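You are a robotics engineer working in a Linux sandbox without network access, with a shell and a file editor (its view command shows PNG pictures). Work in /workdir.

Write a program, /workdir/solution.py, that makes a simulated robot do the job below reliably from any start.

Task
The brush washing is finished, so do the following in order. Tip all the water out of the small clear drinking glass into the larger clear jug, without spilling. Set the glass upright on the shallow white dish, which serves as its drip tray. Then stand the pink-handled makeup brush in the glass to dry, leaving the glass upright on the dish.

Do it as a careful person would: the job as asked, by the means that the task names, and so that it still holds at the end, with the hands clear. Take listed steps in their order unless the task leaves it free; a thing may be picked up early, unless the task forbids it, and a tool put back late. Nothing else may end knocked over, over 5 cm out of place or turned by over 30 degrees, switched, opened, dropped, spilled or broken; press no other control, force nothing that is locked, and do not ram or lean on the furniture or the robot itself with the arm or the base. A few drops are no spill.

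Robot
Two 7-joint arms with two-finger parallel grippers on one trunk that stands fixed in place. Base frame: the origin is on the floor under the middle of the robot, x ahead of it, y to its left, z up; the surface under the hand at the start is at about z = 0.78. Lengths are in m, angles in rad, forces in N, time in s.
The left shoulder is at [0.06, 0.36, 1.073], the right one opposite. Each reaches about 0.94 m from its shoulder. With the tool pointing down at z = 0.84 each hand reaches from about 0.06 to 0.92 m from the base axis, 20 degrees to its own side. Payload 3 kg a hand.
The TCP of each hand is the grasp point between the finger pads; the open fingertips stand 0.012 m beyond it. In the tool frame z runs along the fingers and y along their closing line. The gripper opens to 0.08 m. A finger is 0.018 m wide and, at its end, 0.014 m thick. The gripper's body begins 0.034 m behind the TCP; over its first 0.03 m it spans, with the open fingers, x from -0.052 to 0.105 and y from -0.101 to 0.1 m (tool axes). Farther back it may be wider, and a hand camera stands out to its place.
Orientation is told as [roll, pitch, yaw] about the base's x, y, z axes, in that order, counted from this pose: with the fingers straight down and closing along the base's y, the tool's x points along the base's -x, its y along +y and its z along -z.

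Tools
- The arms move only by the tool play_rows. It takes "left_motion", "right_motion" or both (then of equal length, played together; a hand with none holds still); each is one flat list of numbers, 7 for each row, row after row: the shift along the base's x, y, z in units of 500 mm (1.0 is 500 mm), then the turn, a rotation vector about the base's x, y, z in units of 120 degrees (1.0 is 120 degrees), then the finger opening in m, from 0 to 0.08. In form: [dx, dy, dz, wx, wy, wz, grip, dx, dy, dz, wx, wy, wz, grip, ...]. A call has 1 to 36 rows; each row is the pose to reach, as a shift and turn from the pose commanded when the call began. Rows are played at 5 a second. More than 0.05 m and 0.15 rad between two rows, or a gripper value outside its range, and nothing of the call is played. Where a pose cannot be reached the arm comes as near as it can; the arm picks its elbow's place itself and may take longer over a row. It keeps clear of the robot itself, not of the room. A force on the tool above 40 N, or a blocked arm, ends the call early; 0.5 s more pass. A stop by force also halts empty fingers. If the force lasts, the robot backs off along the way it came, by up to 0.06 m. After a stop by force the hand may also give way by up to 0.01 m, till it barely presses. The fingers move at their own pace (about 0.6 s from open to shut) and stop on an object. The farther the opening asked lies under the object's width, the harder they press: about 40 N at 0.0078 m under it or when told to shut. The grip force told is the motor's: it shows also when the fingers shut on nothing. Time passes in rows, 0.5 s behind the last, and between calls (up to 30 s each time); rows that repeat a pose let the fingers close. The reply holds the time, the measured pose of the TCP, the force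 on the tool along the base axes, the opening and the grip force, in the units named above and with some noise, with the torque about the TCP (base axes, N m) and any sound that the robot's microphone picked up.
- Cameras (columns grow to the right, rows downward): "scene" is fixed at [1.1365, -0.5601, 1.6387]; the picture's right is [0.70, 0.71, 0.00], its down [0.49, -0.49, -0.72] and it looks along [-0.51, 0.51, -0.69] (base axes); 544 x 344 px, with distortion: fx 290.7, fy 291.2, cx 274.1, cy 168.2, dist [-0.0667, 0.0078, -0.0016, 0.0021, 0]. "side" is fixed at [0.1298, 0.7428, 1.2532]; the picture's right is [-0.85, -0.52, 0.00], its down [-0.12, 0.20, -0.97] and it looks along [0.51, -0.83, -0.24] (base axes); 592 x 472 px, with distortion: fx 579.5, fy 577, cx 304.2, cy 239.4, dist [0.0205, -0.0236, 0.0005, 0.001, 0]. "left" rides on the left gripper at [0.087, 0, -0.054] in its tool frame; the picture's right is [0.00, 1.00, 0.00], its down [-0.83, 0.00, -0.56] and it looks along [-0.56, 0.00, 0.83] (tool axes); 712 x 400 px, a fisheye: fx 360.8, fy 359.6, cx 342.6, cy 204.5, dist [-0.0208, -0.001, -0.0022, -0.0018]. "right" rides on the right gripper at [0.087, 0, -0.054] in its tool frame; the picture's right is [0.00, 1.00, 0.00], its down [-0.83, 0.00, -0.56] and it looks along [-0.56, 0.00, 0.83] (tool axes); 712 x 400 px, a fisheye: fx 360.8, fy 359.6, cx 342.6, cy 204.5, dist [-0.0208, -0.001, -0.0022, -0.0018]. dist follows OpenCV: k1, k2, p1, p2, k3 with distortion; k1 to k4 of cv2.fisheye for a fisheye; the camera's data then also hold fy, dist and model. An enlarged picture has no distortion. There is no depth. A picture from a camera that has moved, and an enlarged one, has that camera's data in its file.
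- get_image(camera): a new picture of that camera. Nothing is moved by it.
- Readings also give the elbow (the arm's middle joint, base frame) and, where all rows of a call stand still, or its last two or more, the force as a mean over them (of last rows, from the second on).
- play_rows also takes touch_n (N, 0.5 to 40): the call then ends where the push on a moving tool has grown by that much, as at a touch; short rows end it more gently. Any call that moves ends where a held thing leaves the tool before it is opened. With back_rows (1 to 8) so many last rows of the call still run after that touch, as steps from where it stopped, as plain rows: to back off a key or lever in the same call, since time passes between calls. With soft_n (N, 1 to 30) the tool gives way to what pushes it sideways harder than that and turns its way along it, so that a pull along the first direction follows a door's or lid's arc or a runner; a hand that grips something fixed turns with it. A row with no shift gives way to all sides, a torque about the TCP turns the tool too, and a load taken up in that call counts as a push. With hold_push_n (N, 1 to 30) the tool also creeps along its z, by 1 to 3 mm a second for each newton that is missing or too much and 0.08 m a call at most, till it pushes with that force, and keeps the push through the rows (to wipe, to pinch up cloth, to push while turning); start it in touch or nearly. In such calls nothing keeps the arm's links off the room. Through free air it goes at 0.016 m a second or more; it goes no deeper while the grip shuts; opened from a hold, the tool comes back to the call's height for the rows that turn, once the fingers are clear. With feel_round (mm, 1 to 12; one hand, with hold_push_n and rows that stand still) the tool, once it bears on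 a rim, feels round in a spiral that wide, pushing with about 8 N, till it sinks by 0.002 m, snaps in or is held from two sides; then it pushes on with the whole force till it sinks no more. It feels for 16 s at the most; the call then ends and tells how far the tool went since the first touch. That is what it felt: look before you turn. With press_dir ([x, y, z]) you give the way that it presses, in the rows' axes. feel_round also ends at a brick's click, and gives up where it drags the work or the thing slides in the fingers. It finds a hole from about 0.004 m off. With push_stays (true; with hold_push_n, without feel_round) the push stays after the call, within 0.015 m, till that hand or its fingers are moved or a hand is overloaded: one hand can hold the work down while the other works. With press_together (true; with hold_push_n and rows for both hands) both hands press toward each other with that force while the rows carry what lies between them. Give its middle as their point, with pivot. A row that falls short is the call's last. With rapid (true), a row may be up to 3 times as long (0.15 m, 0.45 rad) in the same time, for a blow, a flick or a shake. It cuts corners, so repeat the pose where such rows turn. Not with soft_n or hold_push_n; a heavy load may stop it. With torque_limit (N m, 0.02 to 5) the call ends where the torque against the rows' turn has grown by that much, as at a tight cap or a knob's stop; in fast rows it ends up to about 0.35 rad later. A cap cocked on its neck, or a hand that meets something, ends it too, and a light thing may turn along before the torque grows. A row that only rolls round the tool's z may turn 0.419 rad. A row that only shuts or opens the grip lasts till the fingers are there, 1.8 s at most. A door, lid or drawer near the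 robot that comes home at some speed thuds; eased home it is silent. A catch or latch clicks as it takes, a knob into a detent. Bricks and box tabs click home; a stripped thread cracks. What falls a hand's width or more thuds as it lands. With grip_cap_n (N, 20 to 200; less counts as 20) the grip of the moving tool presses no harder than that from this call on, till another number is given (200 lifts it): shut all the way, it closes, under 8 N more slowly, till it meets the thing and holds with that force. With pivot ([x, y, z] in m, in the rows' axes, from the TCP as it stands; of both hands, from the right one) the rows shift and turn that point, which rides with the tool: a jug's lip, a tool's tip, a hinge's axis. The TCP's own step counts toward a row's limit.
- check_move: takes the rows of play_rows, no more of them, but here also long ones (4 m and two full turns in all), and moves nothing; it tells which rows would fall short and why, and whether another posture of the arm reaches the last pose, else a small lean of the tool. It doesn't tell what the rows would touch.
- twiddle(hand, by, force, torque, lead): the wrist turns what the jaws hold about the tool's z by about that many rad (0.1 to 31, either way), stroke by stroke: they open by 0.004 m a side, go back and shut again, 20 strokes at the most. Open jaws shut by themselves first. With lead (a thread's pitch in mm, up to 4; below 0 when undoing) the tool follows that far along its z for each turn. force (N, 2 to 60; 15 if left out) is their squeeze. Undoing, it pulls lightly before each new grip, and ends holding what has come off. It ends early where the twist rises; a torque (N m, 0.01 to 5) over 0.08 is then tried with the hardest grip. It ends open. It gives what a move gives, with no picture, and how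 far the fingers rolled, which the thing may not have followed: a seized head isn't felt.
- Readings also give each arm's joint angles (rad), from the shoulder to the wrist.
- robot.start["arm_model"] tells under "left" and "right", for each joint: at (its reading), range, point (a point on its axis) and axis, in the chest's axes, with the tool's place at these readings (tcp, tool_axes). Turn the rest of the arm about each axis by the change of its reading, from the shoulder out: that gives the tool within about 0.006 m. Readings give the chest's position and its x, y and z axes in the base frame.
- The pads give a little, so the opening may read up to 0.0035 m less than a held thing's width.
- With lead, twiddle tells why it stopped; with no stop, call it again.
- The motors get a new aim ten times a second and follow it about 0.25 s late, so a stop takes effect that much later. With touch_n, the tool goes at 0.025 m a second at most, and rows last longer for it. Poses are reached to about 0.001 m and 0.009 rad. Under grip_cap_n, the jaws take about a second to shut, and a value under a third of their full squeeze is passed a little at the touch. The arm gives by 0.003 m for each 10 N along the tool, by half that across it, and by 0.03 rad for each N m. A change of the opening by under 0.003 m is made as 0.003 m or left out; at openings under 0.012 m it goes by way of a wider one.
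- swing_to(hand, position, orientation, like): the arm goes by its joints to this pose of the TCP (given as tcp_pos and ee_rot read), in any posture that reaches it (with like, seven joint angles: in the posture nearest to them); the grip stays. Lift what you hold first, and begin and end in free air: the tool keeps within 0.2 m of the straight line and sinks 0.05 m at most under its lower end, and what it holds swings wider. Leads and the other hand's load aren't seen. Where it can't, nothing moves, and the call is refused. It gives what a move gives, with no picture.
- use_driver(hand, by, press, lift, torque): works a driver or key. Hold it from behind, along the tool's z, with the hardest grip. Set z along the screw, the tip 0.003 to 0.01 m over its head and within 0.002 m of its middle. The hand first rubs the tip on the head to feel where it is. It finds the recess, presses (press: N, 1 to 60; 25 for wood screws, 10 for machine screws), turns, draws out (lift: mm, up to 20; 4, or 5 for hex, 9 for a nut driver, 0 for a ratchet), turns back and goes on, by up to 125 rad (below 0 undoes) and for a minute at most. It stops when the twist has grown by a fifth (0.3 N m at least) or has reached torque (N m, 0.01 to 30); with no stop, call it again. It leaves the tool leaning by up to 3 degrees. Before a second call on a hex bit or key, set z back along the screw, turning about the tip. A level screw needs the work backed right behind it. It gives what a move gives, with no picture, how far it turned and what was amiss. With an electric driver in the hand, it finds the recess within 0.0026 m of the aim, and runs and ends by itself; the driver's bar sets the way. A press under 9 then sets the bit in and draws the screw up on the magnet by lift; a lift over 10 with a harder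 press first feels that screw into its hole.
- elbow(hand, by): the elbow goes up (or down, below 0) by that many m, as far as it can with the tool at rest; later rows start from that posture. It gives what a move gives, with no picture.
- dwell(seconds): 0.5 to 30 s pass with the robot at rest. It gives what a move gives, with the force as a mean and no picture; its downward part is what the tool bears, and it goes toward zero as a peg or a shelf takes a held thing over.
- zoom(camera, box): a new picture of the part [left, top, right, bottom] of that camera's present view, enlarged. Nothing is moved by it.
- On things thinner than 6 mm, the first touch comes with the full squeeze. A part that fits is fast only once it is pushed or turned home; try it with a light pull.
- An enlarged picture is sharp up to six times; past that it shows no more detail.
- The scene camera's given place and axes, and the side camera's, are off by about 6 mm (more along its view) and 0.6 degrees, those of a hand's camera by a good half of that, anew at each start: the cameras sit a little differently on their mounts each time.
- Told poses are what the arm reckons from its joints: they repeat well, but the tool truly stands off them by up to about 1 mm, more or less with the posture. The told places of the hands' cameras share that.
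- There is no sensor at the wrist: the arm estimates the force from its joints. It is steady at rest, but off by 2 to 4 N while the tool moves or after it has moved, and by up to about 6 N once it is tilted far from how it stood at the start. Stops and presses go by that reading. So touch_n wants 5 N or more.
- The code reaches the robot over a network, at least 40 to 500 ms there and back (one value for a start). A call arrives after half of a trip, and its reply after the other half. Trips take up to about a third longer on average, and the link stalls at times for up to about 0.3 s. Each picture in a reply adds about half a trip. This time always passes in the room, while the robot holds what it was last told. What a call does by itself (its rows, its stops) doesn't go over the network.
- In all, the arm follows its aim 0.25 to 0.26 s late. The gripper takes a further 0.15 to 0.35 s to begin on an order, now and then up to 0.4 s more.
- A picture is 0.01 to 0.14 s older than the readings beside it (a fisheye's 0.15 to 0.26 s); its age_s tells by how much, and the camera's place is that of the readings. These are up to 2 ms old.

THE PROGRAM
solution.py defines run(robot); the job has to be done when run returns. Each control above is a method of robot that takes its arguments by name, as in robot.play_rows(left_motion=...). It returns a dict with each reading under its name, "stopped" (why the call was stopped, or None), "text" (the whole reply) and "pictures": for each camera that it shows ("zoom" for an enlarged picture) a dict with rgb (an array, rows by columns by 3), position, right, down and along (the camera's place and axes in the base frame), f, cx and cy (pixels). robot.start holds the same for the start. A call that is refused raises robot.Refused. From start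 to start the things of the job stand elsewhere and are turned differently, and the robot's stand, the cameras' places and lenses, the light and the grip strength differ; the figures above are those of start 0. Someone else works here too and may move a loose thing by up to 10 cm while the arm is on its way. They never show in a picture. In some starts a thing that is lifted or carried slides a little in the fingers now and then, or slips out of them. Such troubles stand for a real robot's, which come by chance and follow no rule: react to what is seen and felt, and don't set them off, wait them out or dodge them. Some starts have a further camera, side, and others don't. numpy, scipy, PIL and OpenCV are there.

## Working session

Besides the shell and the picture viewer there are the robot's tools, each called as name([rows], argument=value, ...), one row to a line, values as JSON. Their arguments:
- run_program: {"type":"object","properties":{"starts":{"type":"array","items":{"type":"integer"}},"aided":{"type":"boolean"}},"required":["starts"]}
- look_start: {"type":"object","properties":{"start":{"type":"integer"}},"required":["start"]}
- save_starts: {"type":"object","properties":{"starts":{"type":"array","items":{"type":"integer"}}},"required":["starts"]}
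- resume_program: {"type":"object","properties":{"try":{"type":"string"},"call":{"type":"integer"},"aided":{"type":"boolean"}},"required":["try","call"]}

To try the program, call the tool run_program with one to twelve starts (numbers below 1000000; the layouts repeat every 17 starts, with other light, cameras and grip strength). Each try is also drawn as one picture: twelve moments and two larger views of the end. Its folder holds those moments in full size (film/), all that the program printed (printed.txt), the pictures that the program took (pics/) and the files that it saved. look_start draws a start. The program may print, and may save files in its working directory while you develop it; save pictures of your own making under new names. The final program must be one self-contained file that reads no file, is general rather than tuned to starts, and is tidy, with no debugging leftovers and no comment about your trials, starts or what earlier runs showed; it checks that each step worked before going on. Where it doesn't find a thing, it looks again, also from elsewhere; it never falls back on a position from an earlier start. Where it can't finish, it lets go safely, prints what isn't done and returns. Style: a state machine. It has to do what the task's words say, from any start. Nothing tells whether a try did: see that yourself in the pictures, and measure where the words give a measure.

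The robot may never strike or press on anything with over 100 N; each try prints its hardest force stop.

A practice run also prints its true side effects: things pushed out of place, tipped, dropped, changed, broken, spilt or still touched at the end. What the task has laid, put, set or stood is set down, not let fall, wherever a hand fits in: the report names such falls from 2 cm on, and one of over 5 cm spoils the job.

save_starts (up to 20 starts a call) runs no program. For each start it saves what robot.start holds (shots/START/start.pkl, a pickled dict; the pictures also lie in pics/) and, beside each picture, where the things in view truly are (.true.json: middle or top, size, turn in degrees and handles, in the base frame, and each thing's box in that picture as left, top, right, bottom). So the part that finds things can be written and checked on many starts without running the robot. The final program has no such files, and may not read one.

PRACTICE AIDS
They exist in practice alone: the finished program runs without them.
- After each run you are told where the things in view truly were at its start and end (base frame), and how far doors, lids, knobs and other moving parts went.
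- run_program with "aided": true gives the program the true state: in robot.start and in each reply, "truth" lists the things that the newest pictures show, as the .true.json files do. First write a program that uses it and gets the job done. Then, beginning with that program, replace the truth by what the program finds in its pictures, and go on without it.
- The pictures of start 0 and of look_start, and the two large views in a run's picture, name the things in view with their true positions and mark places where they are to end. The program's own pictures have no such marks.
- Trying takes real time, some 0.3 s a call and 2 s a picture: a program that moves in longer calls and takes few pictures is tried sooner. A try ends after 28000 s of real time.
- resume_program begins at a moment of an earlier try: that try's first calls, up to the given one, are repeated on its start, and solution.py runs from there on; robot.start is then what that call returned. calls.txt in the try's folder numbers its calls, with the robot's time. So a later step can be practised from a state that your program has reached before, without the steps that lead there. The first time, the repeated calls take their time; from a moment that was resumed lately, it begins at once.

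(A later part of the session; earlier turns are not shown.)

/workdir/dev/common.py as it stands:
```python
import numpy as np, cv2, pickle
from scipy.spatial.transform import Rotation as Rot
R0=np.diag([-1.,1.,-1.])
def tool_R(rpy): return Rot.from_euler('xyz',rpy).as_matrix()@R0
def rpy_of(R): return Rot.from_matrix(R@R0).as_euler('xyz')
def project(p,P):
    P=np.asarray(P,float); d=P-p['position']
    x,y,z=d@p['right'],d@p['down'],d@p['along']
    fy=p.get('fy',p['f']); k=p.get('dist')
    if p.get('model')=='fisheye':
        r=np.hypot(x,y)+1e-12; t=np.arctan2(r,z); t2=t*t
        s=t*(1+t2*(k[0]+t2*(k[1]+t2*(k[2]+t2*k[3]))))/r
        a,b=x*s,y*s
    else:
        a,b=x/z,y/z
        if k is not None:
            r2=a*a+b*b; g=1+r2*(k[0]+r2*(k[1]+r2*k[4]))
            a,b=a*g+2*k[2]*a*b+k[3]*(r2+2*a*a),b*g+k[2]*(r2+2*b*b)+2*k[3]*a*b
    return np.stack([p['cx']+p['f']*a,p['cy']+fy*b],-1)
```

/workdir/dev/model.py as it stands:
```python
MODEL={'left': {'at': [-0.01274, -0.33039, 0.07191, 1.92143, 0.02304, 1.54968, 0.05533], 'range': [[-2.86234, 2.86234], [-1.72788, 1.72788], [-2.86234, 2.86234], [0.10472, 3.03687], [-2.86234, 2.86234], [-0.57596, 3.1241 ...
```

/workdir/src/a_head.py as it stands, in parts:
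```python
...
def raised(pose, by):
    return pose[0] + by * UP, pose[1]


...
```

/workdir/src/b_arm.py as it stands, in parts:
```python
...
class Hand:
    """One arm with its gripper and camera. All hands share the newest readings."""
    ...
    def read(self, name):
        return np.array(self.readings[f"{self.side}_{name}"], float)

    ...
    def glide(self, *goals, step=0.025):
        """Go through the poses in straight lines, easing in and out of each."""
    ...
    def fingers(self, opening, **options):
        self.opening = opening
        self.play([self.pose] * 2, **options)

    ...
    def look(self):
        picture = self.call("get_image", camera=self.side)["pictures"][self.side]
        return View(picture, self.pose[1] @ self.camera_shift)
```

resume_program(try="007_start5", call=16, aided=true)

```text
start 5: the program ran to its end; ended at 29 s after 10 calls; force stops 0; side effects: none; picture: runs/010_start5/film.png
truly, at the start (base frame, m): rinse glass middle [0.764, 0.375, 0.828], turned 67.0 degrees; water jug middle [0.635, 0.077, 0.852], turned -128.0 degrees; trinket dish middle [0.598, -0.138, 0.792], turned 88.0 degrees; makeup brush middle [0.653, -0.279, 0.796], turned 179.0 degrees
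truly, at the end (base frame, m): rinse glass middle [0.757, 0.345, 0.829], turned 12.0 degrees; water jug middle [0.635, 0.077, 0.852], turned -128.0 degrees; trinket dish middle [0.598, -0.138, 0.792], turned 88.0 degrees; makeup brush middle [0.653, -0.279, 0.796], turned 179.0 degrees; lipstick cap middle [0.84, 0.28, 0.83], turned 90.0 degrees; lipstick middle [0.84, 0.28, 0.814], turned 90.0 degrees; lipstick cap middle [0.95, 0.31, 0.83], turned 90.0 degrees; lipstick middle [0.95, 0.31, 0.814], turned 90.0 degrees; lipstick cap middle [0.89, 0.2, 0.83], turned 90.0 degrees; microfiber cloth middle [0.925, 0.49, 0.791], its own corners [[0.993, 0.382, 0.783], [1.013, 0.614, 0.784], [0.833, 0.602, 0.783], [0.854, 0.364, 0.785]], 69% lying open; lipstick middle [0.89, 0.2, 0.814], turned 90.0 degrees; polish cap middle [0.83, 0.12, 0.821], turned 90.0 degrees; nail polish middle [0.83, 0.12, 0.805], turned 90.0 degrees; lid middle [1.04, 0.3, 0.828], turned -90.0 degrees; body butter jar middle [1.04, 0.3, 0.805], turned -90.0 degrees; powder compact lid middle [0.998, 0.2, 0.796], turned to -0.0 degrees (shut 0.0, open 115.0)
truly, parts that move: powder compact lid turns from 0 (shut) to 115 (open) degrees: -0 at the start, -0 to -0 on the way, -0 at the end
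```

```bash
cd /workdir; cat runs/010_start5/dbg.txt
```

```text
19.9 z 0.845 w 0.0708 f 31.7 F [ 1.8  1.  -4. ] in [-0.0063 -0.0002  0.0051] tilt 0 yaw 67.0 None
20.9 z 0.854 w 0.0708 f 32.4 F [ 3.4  1.3 -3. ] in [-0.007   0.      0.0053] tilt 0 yaw 67.0 None
21.9 z 0.865 w 0.0708 f 31.8 F [ 1.2  2.2 -3. ] in [-0.0066  0.0002  0.0053] tilt 0 yaw 67.0 None
22.9 z 0.875 w 0.0708 f 32.1 F [ 1.1  1.7 -3.5] in [-0.0071  0.0005  0.0053] tilt 0 yaw 67.0 None
23.9 z 0.884 w 0.0708 f 31.7 F [ 1.1  2.  -4.6] in [-0.0061 -0.0001  0.0057] tilt 0 yaw 67.0 None
24.9 z 0.894 w 0.0708 f 32.3 F [ 1.6  3.3 -4.6] in [-0.0071 -0.0006  0.0056] tilt 0 yaw 67.0 None
25.9 z 0.905 w 0.0708 f 32.3 F [ 2.7  3.8 -4. ] in [-0.0063 -0.0004  0.0053] tilt 0 yaw 67.0 None
26.9 z 0.914 w 0.0708 f 31.7 F [ 3.2  2.6 -4.3] in [-0.007  -0.0001  0.0052] tilt 0 yaw 67.0 None
27.9 z 0.924 w 0.0708 f 32.3 F [ 1.6  1.2 -3.8] in [-0.007  -0.0003  0.0051] tilt 0 yaw 67.0 None
29.3 z 0.934 w 0.0095 f 0.1 F [ 1.7  1.4 -0.7] in [-0.1031  0.0256  0.0316] tilt 3 yaw 13.0 stopped in row 2 (left hand): the held thing left the tool; the commanded pose is now the measured one
```

```bash
cd /workdir; cat > dev/t_slip.py <<'EOF'
class View:
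    def __init__(s,p,shift): s.p=p
import pickle
def run(robot):
    if 'arm_model' not in robot.start: robot.start['arm_model']=MODEL
    rd=dict(robot.start); L,R=Hand(robot,'left',rd),Hand(robot,'right',rd); L.other,R.other=R,L
    L.fingers(.065); out=[f"{L.width} {L.read('grip_force')}"]
    try: L.glide(raised(L.pose,.19),step=.01)
    except Setback as e: out.append(str(e))
    t=[t for t in rd['truth'] if t['name']=='rinse glass'][0]; p,Q=L.pose
    out.append(f"{rd['time']} z {p[2]:.3f} w {L.width} f {L.read('grip_force')} F {L.read('ft_force')} in {np.round(Q.T@(np.array(t['centre'])-p),4)} tilt {t['tilt']} yaw {t['yaw']} {rd['stopped']}")
    L.look()
    open('dbg.txt','w').write('\n'.join(out))
EOF
cat src/a_head.py src/b_arm.py dev/model.py dev/t_slip.py > solution.py
```

```text
(no output)
```

resume_program(try="007_start5", call=14, aided=true)

```text
start 5: the program ran to its end; ended at 22 s after 3 calls; force stops 0; side effects: rinse glass tipped; spilled 59 ml or g; rinse glass was dropped, not set down; something was spilt; picture: runs/011_start5/film.png
truly, at the start (base frame, m): rinse glass middle [0.764, 0.375, 0.828], turned 67.0 degrees; water jug middle [0.635, 0.077, 0.852], turned -128.0 degrees; trinket dish middle [0.598, -0.138, 0.792], turned 88.0 degrees; makeup brush middle [0.653, -0.279, 0.796], turned 179.0 degrees
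truly, at the end (base frame, m): rinse glass middle [0.686, 0.319, 0.816], turned -66.0 degrees; water jug middle [0.635, 0.077, 0.852], turned -128.0 degrees; trinket dish middle [0.598, -0.138, 0.792], turned 88.0 degrees; makeup brush middle [0.653, -0.279, 0.796], turned 179.0 degrees; lipstick cap middle [0.84, 0.28, 0.83], turned 90.0 degrees; lipstick middle [0.84, 0.28, 0.814], turned 90.0 degrees; lipstick cap middle [0.95, 0.31, 0.83], turned 90.0 degrees; lipstick cap middle [0.89, 0.2, 0.83], turned 90.0 degrees; lipstick middle [0.95, 0.31, 0.814], turned 90.0 degrees; microfiber cloth middle [0.925, 0.49, 0.791], its own corners [[0.993, 0.382, 0.783], [1.013, 0.614, 0.784], [0.833, 0.602, 0.783], [0.854, 0.364, 0.785]], 69% lying open; lipstick middle [0.89, 0.2, 0.814], turned 90.0 degrees; polish cap middle [0.83, 0.12, 0.821], turned 90.0 degrees; nail polish middle [0.83, 0.12, 0.805], turned 90.0 degrees; lid middle [1.04, 0.3, 0.828], turned -90.0 degrees; body butter jar middle [1.04, 0.3, 0.805], turned -90.0 degrees; powder compact lid middle [0.998, 0.2, 0.796], turned to -0.0 degrees (shut 0.0, open 115.0)
truly, parts that move: glass cleaner trigger turns from 0 (shut) to 20 (open) degrees: -0 at the start, -0 to -0 on the way, -0 at the end; left table drawer slides from 0 (shut) to 330 (open) mm: 0 at the start, 0 to 0 on the way, 0 at the end; powder compact lid turns from 0 (shut) to 115 (open) degrees: -0 at the start, -0 to -0 on the way, -0 at the end
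```

```bash
cd /workdir; cat runs/011_start5/dbg.txt
```

```text
0.0711 19.4
the left hand was stopped: stopped in row 13 (left hand): the held thing left the tool; the commanded pose is now the measured one
21.9 z 0.979 w 0.0616 f 0.1 F [ 0.9  2.2 -1.1] in [-0.1647  0.0851 -0.0165] tilt 87 yaw -9.0 stopped in row 13 (left hand): the held thing left the tool; the commanded pose is now the measured one
```

```bash
cd /workdir; cat > dev/lg.py <<'EOF'
import pickle,glob,numpy as np
np.set_printoptions(precision=4,suppress=True,linewidth=200)
def load(d): return pickle.load(open(d+'/log.pkl','rb'))
EOF
python3 - <<'EOF'
import sys; sys.path.insert(0,'dev')
from lg import *
for s in (1,3,6,8,9):
    print('==',s)
    for n,c,p,r in load(f'runs/007_start{s}'):
        if n in('g_shut','g_up','j_look','drained','d_hover','d_near','d_touch','d_back'):
            g=r['T']['rinse glass']; P,Q=r['pose']
            print(n.ljust(8),Q.T@(np.array(g['centre'])-P),'w %.4f'%r['width'],'tilt',g['tilt'],g['foot_top_z'][0], np.array(g['centre'][:2])-r['T']['trinket dish']['centre'][:2] if n in('d_near','d_touch','d_back') else '')
EOF
grep -hE "^d_(near|touch) " runs/007_start[18]/dbg.txt | sed 's/q \[.*\]//' | cut -c1-220
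```

```text
== 1
g_shut   [-0.0068 -0.0002  0.0055] w 0.0710 tilt 0 0.78 
g_up     [-0.0065  0.0001  0.0056] w 0.0710 tilt 0 0.97 
j_look   [-0.007   0.0003  0.0052] w 0.0710 tilt 30 0.946 
drained  [-0.0074 -0.0005  0.0054] w 0.0710 tilt 112 0.938 
d_hover  [-0.007   0.0001  0.0055] w 0.0710 tilt 30 0.966 
d_near   [-0.0078 -0.0001  0.0059] w 0.0710 tilt 0 0.827 [0. 0.]
d_touch  [-0.0069  0.0002  0.0058] w 0.0710 tilt 0 0.794 [0. 0.]
d_back   [-0.0076  0.0003  0.0721] w 0.0799 tilt 0 0.788 [0. 0.]
== 3
g_shut   [-0.0066  0.0002  0.0049] w 0.0735 tilt 0 0.78 
g_up     [-0.007   0.0002  0.0059] w 0.0735 tilt 0 0.97 
j_look   [-0.0068  0.0007  0.0092] w 0.0717 tilt 31 0.941 
drained  [-0.0068  0.0004  0.0094] w 0.0717 tilt 113 0.93 
d_hover  [-0.0063 -0.      0.0123] w 0.0707 tilt 30 0.96 
d_near   [-0.0059 -0.0001  0.0114] w 0.0707 tilt 0 0.828 [0.006 0.   ]
d_touch  [-0.0055  0.0005  0.0116] w 0.0707 tilt 0 0.797 [0.005 0.   ]
d_back   [-0.0094 -0.0002  0.0725] w 0.0801 tilt 0 0.788 [0. 0.]
== 6
g_shut   [-0.0064 -0.0007  0.006 ] w 0.0723 tilt 0 0.78 
g_up     [-0.0065 -0.001   0.006 ] w 0.0716 tilt 0 0.97 
j_look   [-0.0071  0.0007  0.0054] w 0.0716 tilt 30 0.947 
drained  [-0.0082 -0.0006  0.006 ] w 0.0713 tilt 112 0.941 
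d_hover  [-0.0055 -0.0005  0.008 ] w 0.0706 tilt 30 0.966 
d_near   [-0.0021 -0.0008  0.0077] w 0.0703 tilt 1 0.832 [0.002 0.001]
d_touch  [ 0.0004 -0.0004  0.0072] w 0.0700 tilt 1 0.799 [-0.002  0.   ]
d_back   [-0.0067 -0.0008  0.074 ] w 0.0799 tilt 0 0.788 [0. 0.]
== 8
g_shut   [-0.0061 -0.0007  0.0051] w 0.0735 tilt 0 0.78 
g_up     [-0.0069 -0.0004  0.0058] w 0.0735 tilt 0 0.971 
j_look   [-0.0067  0.0003  0.0053] w 0.0735 tilt 30 0.947 
drained  [-0.0071  0.0004  0.0053] w 0.0735 tilt 112 0.94 
d_hover  [-0.0069  0.      0.0057] w 0.0735 tilt 30 0.967 
d_near   [-0.0071 -0.0007  0.0056] w 0.0735 tilt 0 0.827 [0.    0.001]
d_touch  [-0.0068 -0.0005  0.0053] w 0.0735 tilt 0 0.794 [-0.001 -0.001]
d_back   [-0.0076 -0.0018  0.0724] w 0.0800 tilt 0 0.788 [0. 0.]
== 9
g_shut   [-0.0065 -0.0003  0.0062] w 0.0735 tilt 0 0.78 
g_up     [-0.0072 -0.0001  0.0097] w 0.0718 tilt 2 0.968 
j_look   [-0.0074 -0.0006  0.0091] w 0.0718 tilt 32 0.941 
drained  [-0.007  -0.0002  0.0093] w 0.0716 tilt 114 0.931 
d_hover  [-0.006  -0.0004  0.0132] w 0.0706 tilt 30 0.96 
d_near   [-0.0061 -0.0006  0.0135] w 0.0706 tilt 1 0.829 [ 0.005 -0.006]
d_touch  [-0.0055  0.0003  0.0131] w 0.0706 tilt 1 0.793 [ 0.004 -0.004]
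d_back   [-0.0049  0.0006  0.071 ] w 0.0800 tilt 5 0.786 [0. 0.]
d_near t 53.6 [ 0.6238 -0.1592  0.8832] w 0.071 F [-0.4 -1.  -0.5]  None
d_touch t 57.4 [ 0.6229 -0.1589  0.8494] w 0.071 F [-1.6  0.   1.1]  None
d_near t 53.2 [ 0.716  -0.2377  0.8825] w 0.0735 F [2.2 0.2 1.3]  None
d_touch t 56.9 [ 0.7153 -0.2385  0.8492] w 0.0735 F [1.6 2.4 2.9]  None
```

```bash
cd /workdir; python3 - <<'EOF'
import sys; sys.path.insert(0,'dev')
from lg import *
from common import project
import cv2
out=[]
for d,name in (('007_start3','g_hover'),('007_start5','g_pre'),('007_start8','surveyR')):
    for n,c,p,r in load('runs/'+d):
        if n==name:
            P,Q=r['pose']; im=cv2.resize(p['rgb'][...,::-1],None,fx=4,fy=4,interpolation=cv2.INTER_CUBIC)
            for s in(-1,1):
              for x in(-.009,.009):
                for y in(.04,.054):
                  for z in(-.005,.012):
                    u=project(p,P+Q@[x,s*y,z]); cv2.circle(im,tuple(int(v*4+1.5) for v in u),3,(0,0,255) if y==.04 else (0,255,0),-1)
            out.append(np.hstack([im[280*4:400*4,130*4:260*4],im[280*4:400*4,430*4:560*4]]))
cv2.imwrite('/tmp/a.png',cv2.resize(np.vstack(out),None,fx=.8,fy=.8))
EOF
```

```text
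(no output)
```

View /tmp/a.png

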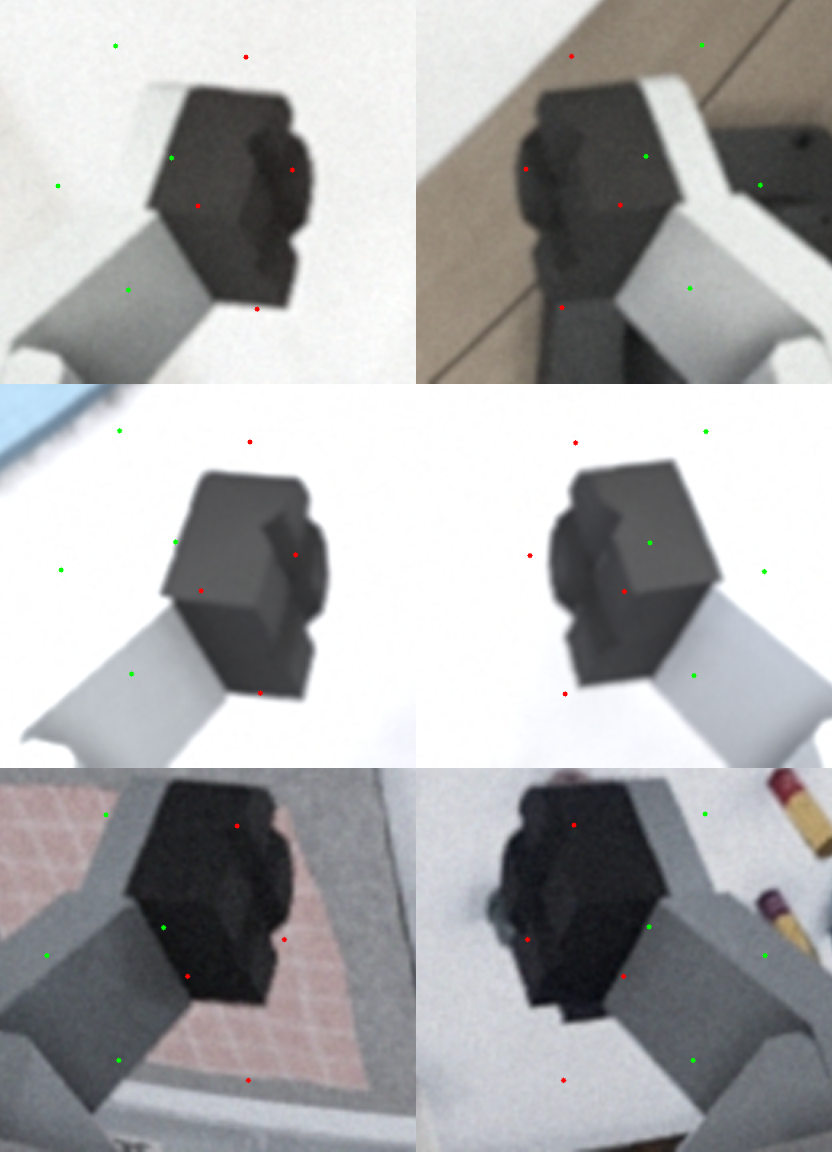

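```bash
cd /workdir; ls; cat src/a_head.py; cat src/b_arm.py
```

```text
dev
pics
runs
shots
solution.py
src
start0
"""Empty the glass into the jug, set it on the dish and stand the pink brush in it.

The left hand takes the glass from the side, tips it forward over the jug and sets it on the dish.
The right hand takes the brush by its ferrule and stands it in the glass, bristles up.
Things are found by fitting their shapes to the pictures of the hand cameras.
Lengths are in m, angles in rad, places in the base frame.
"""
from enum import Enum, auto

import cv2
import numpy as np
from scipy import ndimage, optimize
from scipy.spatial.transform import Rotation

# ---------------------------------------------------------------------------------------------
# Sizes of the things
# ---------------------------------------------------------------------------------------------

TABLE = 0.78
GLASS_HEIGHT, GLASS_RIM, GLASS_FOOT, GLASS_FLOOR = 0.095, 0.039, 0.034, 0.007
JUG_HEIGHT, JUG_RIM, JUG_FOOT, JUG_HANDLE = 0.145, 0.060, 0.052, 0.113
DISH_HEIGHT, DISH_RIM, DISH_FLOOR = 0.024, 0.055, 0.008
BRUSH_LENGTH, BRUSH_HANDLE = 0.173, 0.096

# ---------------------------------------------------------------------------------------------
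# Geometry. A pose is a pair: position and rotation matrix (the tool's axes as columns).
# ---------------------------------------------------------------------------------------------

UP = np.array([0.0, 0.0, 1.0])
FINGERS_DOWN = np.diag([-1.0, 1.0, -1.0])
rad = np.radians


def unit(v):
    return np.asarray(v, float) / np.linalg.norm(v)


def at(place, z):
    return np.array([place[0], place[1], z])


def apart(a, b):
    """Horizontal distance of two places."""
    return float(np.hypot(a[0] - b[0], a[1] - b[1]))


def heading(yaw):
    return np.array([np.cos(yaw), np.sin(yaw), 0.0])


def aim(yaw, dip):
    """Tool axes with the fingers pointing toward yaw, dip below level, and the camera on top."""
    z = heading(yaw) * np.cos(dip) - UP * np.sin(dip)
    x = heading(yaw) * np.sin(dip) + UP * np.cos(dip)
    return np.column_stack([x, np.cross(z, x), z])


def turn_between(start, end):
    return Rotation.from_matrix(end @ np.swapaxes(start, -1, -2)).as_rotvec()


def raised(pose, by):
    return pose[0] + by * UP, pose[1]


def blend(a, b, shares):
    """Poses at the given shares of the straight way from pose a to pose b."""
    turns = Rotation.from_rotvec(np.outer(shares, turn_between(a[1], b[1]))).as_matrix()
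    return [(a[0] + s * (b[0] - a[0]), t @ a[1]) for s, t in zip(shares, turns)]


def steps_between(a, b, step, swing):
    far = np.linalg.norm(b[0] - a[0]) / step
    return max(1, int(np.ceil(max(far, np.linalg.norm(turn_between(a[1], b[1])) / swing))))


# ---------------------------------------------------------------------------------------------
# Arm model and planning
# ---------------------------------------------------------------------------------------------

# Balls (x, y, z, radius in the tool frame) that cover gripper, camera and wrist.
HAND_BALLS = np.array(
    [(0, y, -0.055, 0.022) for y in (-0.082, -0.04, 0, 0.04, 0.082)]
    + [(0, y, -0.08, 0.03) for y in (-0.075, -0.03, 0.03, 0.075)]
    + [(-0.038, 0, -0.075, 0.02), (0.087, 0, -0.054, 0.018)]
    + [(0, y, -0.125, 0.03) for y in (-0.065, 0.065)]
    + [(0, y, -0.012, 0.013) for y in (-0.05, 0.05)]
    + [(0, 0, z, 0.047) for z in (-0.14, -0.18, -0.22, -0.25)])
NO_LOAD = np.zeros((0, 4))


class Arm:
    """Kinematics of one arm, for many postures at once."""

    def __init__(self, model, chest, chest_axes):
        self.zero = np.array(model["at"])
        self.low, self.high = np.array(model["range"]).T
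        self.points = chest + np.array(model["point"]) @ chest_axes
        self.axes = np.array([unit(a) for a in model["axis"]]) @ chest_axes
        self.tcp = chest + np.array(model["tcp"]) @ chest_axes
        self.tool = Rotation.from_matrix((np.array(model["tool_axes"]) @ chest_axes).T).as_matrix()
        self.skews = np.array([np.cross(np.eye(3), a) for a in self.axes])
        self.shoulder, elbow, wrist = self.points[[0, 3, 4]]
        fore = self.axes[4] * np.sign(self.axes[4] @ (wrist - elbow))
        side = self.axes[5]
        self.link_balls = [
            (2, (self.shoulder + elbow) / 2, 0.08), (3, elbow + 0.045 * self.axes[3], 0.07),
            (3, elbow - 0.045 * self.axes[3], 0.07), (3, wrist - 0.33 * fore, 0.07),
            (4, wrist - 0.24 * fore, 0.062), (4, wrist - 0.16 * fore + 0.05 * side, 0.045),
            (4, wrist - 0.09 * fore + 0.08 * side, 0.04), (4, wrist + 0.08 * side, 0.052),
            (4, wrist, 0.056)]

    def frames(self, q):
        """How each link is turned and shifted from the model's posture."""
        change = np.atleast_2d(q) - self.zero
        turn, shift = np.tile(np.eye(3), (len(change), 1, 1)), np.zeros((len(change), 3))
        turns, shifts = [], []
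        for angle, skew, point in zip(change.T[..., None, None], self.skews, self.points):
            joint = np.eye(3) + np.sin(angle) * skew + (1 - np.cos(angle)) * (skew @ skew)
            shift = shift + np.einsum("nij,nj->ni", turn, point - joint @ point)
            turn = turn @ joint
            turns.append(turn)
            shifts.append(shift)
        return np.stack(turns, 1), np.stack(shifts, 1)

    def forward(self, q):
        """Tool positions, tool axes and Jacobians."""
        turns, shifts = self.frames(q)
        tcp = turns[:, 6] @ self.tcp + shifts[:, 6]
        axes = np.einsum("nkij,kj->nki", turns, self.axes)
        points = np.einsum("nkij,kj->nki", turns, self.points) + shifts
        jacobian = np.concatenate([np.cross(axes, tcp[:, None] - points), axes], 2)
        return tcp, turns[:, 6] @ self.tool, jacobian.transpose(0, 2, 1)

    def pose(self, q):
        position, axes, _ = self.forward(q)
        return position[0], axes[0]

    def solve(self, q, position, axes, rounds):
        """Postures near q that reach the poses by least joint motion, and by how much they miss."""
        q = np.array(np.atleast_2d(q), float)
        low, high = self.low + 0.03, self.high - 0.03
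        weight = np.array([1, 1, 1, 0.3, 0.3, 0.3])
        for left in range(rounds, -1, -1):
            now, now_axes, jacobian = self.forward(q)
            miss = np.c_[position - now, turn_between(now_axes, axes)] * weight
            if not left:
                return q, np.linalg.norm(miss, axis=1)
            free = np.ones(q.shape, bool)
            for _ in range(2):
                j = jacobian * weight[:, None] * free[:, None]
                jt = j.transpose(0, 2, 1)
                step = (jt @ np.linalg.solve(j @ jt + 1e-4 * np.eye(6), miss[..., None]))[..., 0]
                free &= ~(((q <= low) & (step < 0)) | ((q >= high) & (step > 0)))
            step *= np.minimum(1, 0.4 / (np.abs(step).max(1, keepdims=True) + 1e-9))
            q = np.clip(q + step, low, high)

    def balls(self, q, load=NO_LOAD):
        """Centres and radii of the balls that cover the links, then the hand and its load."""
        tool_balls = [(6, self.tcp + self.tool @ b[:3], b[3]) for b in np.r_[HAND_BALLS, load]]
        links, centres, radii = map(np.array, zip(*self.link_balls, *tool_balls))
        turns, shifts = self.frames(q)
        return np.einsum("nkij,kj->nki", turns[:, links], centres) + shifts[:, links], radii


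def gap_to_post(centres, radii, post):
    """Least distance of each set of balls from an upright cylinder (x, y, radius, top)."""
    out = np.hypot(centres[..., 0] - post[0], centres[..., 1] - post[1]) - post[2]
    over = centres[..., 2] - post[3]
    gap = np.hypot(np.maximum(out, 0), np.maximum(over, 0)) + np.minimum(np.maximum(out, over), 0)
    return (gap - radii).min(-1)


class Planner:
    """Chooses among ways to do a step, for one arm, with the other arm where it is now."""

    def __init__(self, arm, q, other, other_q, posts):
        self.arm, self.q, self.posts = arm, q, posts
        self.bases = [(*a.shoulder[:2], 0.11, a.shoulder[2] + 0.08) for a in (arm, other)]
        centres, self.other_radii = other.balls(other_q)
        self.other_centres = centres[0]

    def room(self, q, load=NO_LOAD):
        """Least clearance of each posture from the table, the things and the robot."""
        centres, radii = self.arm.balls(q, load)
        links = len(self.arm.link_balls)
        gaps = [(centres[:, :links, 2] - radii[:links]).min(1) - TABLE]
        gaps += [gap_to_post(centres, radii, post) for post in self.posts]
        gaps += [gap_to_post(centres[:, 5:], radii[5:], base) - 0.02 for base in self.bases]
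        between = np.linalg.norm(centres[:, :, None] - self.other_centres, axis=-1)
        gaps.append((between - radii[:, None] - self.other_radii).min((1, 2)) - 0.04)
        return np.min(gaps, 0)

    def choose(self, options, from_here=False, least_room=-0.02):
        """Pick the best of the options (label, cost, key poses).

        The arm follows the key poses in straight lines, from its present posture or from any.
        Returns the label and the posture at the first key pose, or None if nothing is feasible.
        """
        arm = self.arm
        ways = [way if from_here else way[::-1] for _, _, way in options]
        paths = [[way[0]] for way in ways]
        for k in range(len(ways[0]) - 1):
            n = max(steps_between(way[k], way[k + 1], 0.05, 0.2) for way in ways)
            for path, way in zip(paths, ways):
                path += blend(way[k], way[k + 1], np.arange(1, n + 1) / n)
        places = np.array([[pose[0] for pose in path] for path in paths])
        axes = np.array([[pose[1] for pose in path] for path in paths])

        seeds = self.q[None]
        if not from_here:
            count = max(30, 600 // len(options))
            spread = np.random.default_rng(0).uniform(arm.low, arm.high, (count, 7))
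            seeds = np.r_[seeds, spread * [0.5, 0.7, 0.4, 1, 1, 1, 1]]
        which = np.repeat(np.arange(len(options)), len(seeds))
        q = np.tile(seeds, (len(options), 1))
        room, slack, elbow = np.full((3, len(q)), np.inf)
        for k in range(places.shape[1]):
            q, miss = arm.solve(q, places[which, k], axes[which, k], 3 if k else 30)
            good = miss < 0.002
            if not good.any():
                return None
            q, which, room, slack, elbow = (a[good] for a in (q, which, room, slack, elbow))
            room = np.minimum(room, self.room(q))
            stretch = q[:, 3:4] - 0.45
            slack = np.minimum(slack, np.c_[q - arm.low, arm.high - q, stretch].min(1))
            elbow = np.minimum(elbow, arm.balls(q)[0][:, 1:3, 2].mean(1) - arm.shoulder[2])

        cost = np.array([option[1] for option in options])[which]
        cost = cost + 40 * np.maximum(0.04 - room, 0) + 60 * np.maximum(0.005 - room, 0)
        cost += 2 * np.maximum(0.35 - slack, 0) + 4 * np.maximum(0.17 - elbow, 0)
        if not from_here:
            cost += 0.05 * np.abs(q - self.q).sum(1) + 0.15 * np.abs(q[:, 2])
        cost[room < least_room] = np.inf
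        best = int(np.argmin(cost))
        self.report = (cost[best], room[best], slack[best], elbow[best])  #DEV
        if not np.isfinite(cost[best]):
            return None
        return options[which[best]][0], self.q if from_here else q[best]

    def route(self, goal, load):
        """Postures that lead to the goal by the joints, lifted where the way would hang low."""
        hops = int(np.ceil(np.abs(goal - self.q).max() / 1.3))
        best_room, best_stops = -np.inf, None
        for lift in (0.0, 0.06, 0.12, 0.2, 0.3):
            stops = np.linspace(self.q, goal, max(hops, 3 if lift else 1) + 1)
            if lift:
                places, axes, _ = self.arm.forward(stops[1:-1])
                stops[1:-1] = self.arm.solve(stops[1:-1], places + lift * UP, axes, 20)[0]
            way = np.concatenate([np.linspace(a, b, 12) for a, b in zip(stops, stops[1:])])
            centres, radii = self.arm.balls(way, load)
            height = (centres[..., 2] - radii).min(1) - TABLE - JUG_HEIGHT
            room = np.minimum(height, self.room(way, load))
            if room.min() > best_room + 0.005:
                best_room, best_stops = room.min(), stops[1:]
            if best_room > min(0.04, room[0] - 0.01, room[-1] - 0.01):
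                break
        return best_stops


# ---------------------------------------------------------------------------------------------
# Moving and sensing
# ---------------------------------------------------------------------------------------------

OPEN = 0.08


class Setback(Exception):
    """A step did not work out as planned."""


class Hand:
    """One arm with its gripper and camera. All hands share the newest readings."""

    def __init__(self, robot, side, readings):
        self.robot, self.side, self.readings = robot, side, readings
        self.arm = Arm(robot.start["arm_model"][side], np.array(robot.start["chest position"]),
                       np.array(robot.start["chest axes"]))
        self.opening = OPEN
        self.load = NO_LOAD
        self.other = None
        self.camera_shift = np.zeros(3)

    def call(self, control, **arguments):
        try:
            reply = getattr(self.robot, control)(**arguments)
        except self.robot.Refused as refusal:
            raise Setback(f"{control} was refused: {refusal}") from None
        self.readings.update(reply)
        return reply

    def read(self, name):
        return np.array(self.readings[f"{self.side}_{name}"], float)

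    @property
    def pose(self):
        return self.read("tcp_pos"), Rotation.from_euler("xyz", self.read("ee_rot")).as_matrix() @ FINGERS_DOWN

    @property
    def width(self):
        return float(self.read("grip_width"))

    def planner(self, posts):
        return Planner(self.arm, self.read("joint angles"), self.other.arm,
                       self.other.read("joint angles"), posts)

    def play(self, poses, **options):
        """Play the poses as rows. Tells whether they ran to their end."""
        for first in range(0, len(poses), 36):
            here, axes = self.pose
            rows = [np.r_[(p - here) / 0.5, turn_between(axes, r) / rad(120), self.opening]
                    for p, r in poses[first:first + 36]]
            motion = {f"{self.side}_motion": np.concatenate(rows).tolist()}
            if self.call("play_rows", **motion, **options)["stopped"]:
                return False
        return True

    def glide(self, *goals, step=0.025):
        """Go through the poses in straight lines, easing in and out of each."""
        poses = [self.pose]
        for goal in goals:
            n = steps_between(poses[-1], goal, step, 3.4 * step)
            poses += blend(poses[-1], goal, (1 - np.cos(np.pi * np.arange(1, n + 1) / n)) / 2)
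        if not self.play(poses[1:]):
            raise Setback(f"the {self.side} hand was stopped: {self.readings['stopped']}")
        self.expect(goals[-1])

    def feel(self, goal, step, force):
        """Go slowly toward the pose until something is touched. Tells whether it was."""
        n = steps_between(self.pose, goal, step, 0.05)
        return not self.play(blend(self.pose, goal, np.arange(1, n + 1) / n), touch_n=force)

    def expect(self, goal):
        if steps_between(self.pose, goal, 0.008, 0.06) > 1:
            raise Setback(f"the {self.side} hand fell short of its goal")

    def travel(self, posture, posts):
        """Go to the posture by the joints, through free air."""
        for stop in self.planner(posts).route(posture, self.load):
            position, axes = self.arm.pose(stop)
            angles = Rotation.from_matrix(axes @ FINGERS_DOWN).as_euler("xyz")
            reply = self.call("swing_to", hand=self.side, position=position.tolist(),
                              orientation=angles.tolist(), like=stop.tolist())
            if reply["stopped"]:
                raise Setback(f"the {self.side} hand was stopped: {reply['stopped']}")

    def fingers(self, opening, **options):
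        self.opening = opening
        self.play([self.pose] * 2, **options)

    def wait(self, seconds):
        self.call("dwell", seconds=seconds)

    def look(self):
        picture = self.call("get_image", camera=self.side)["pictures"][self.side]
        return View(picture, self.pose[1] @ self.camera_shift)
```

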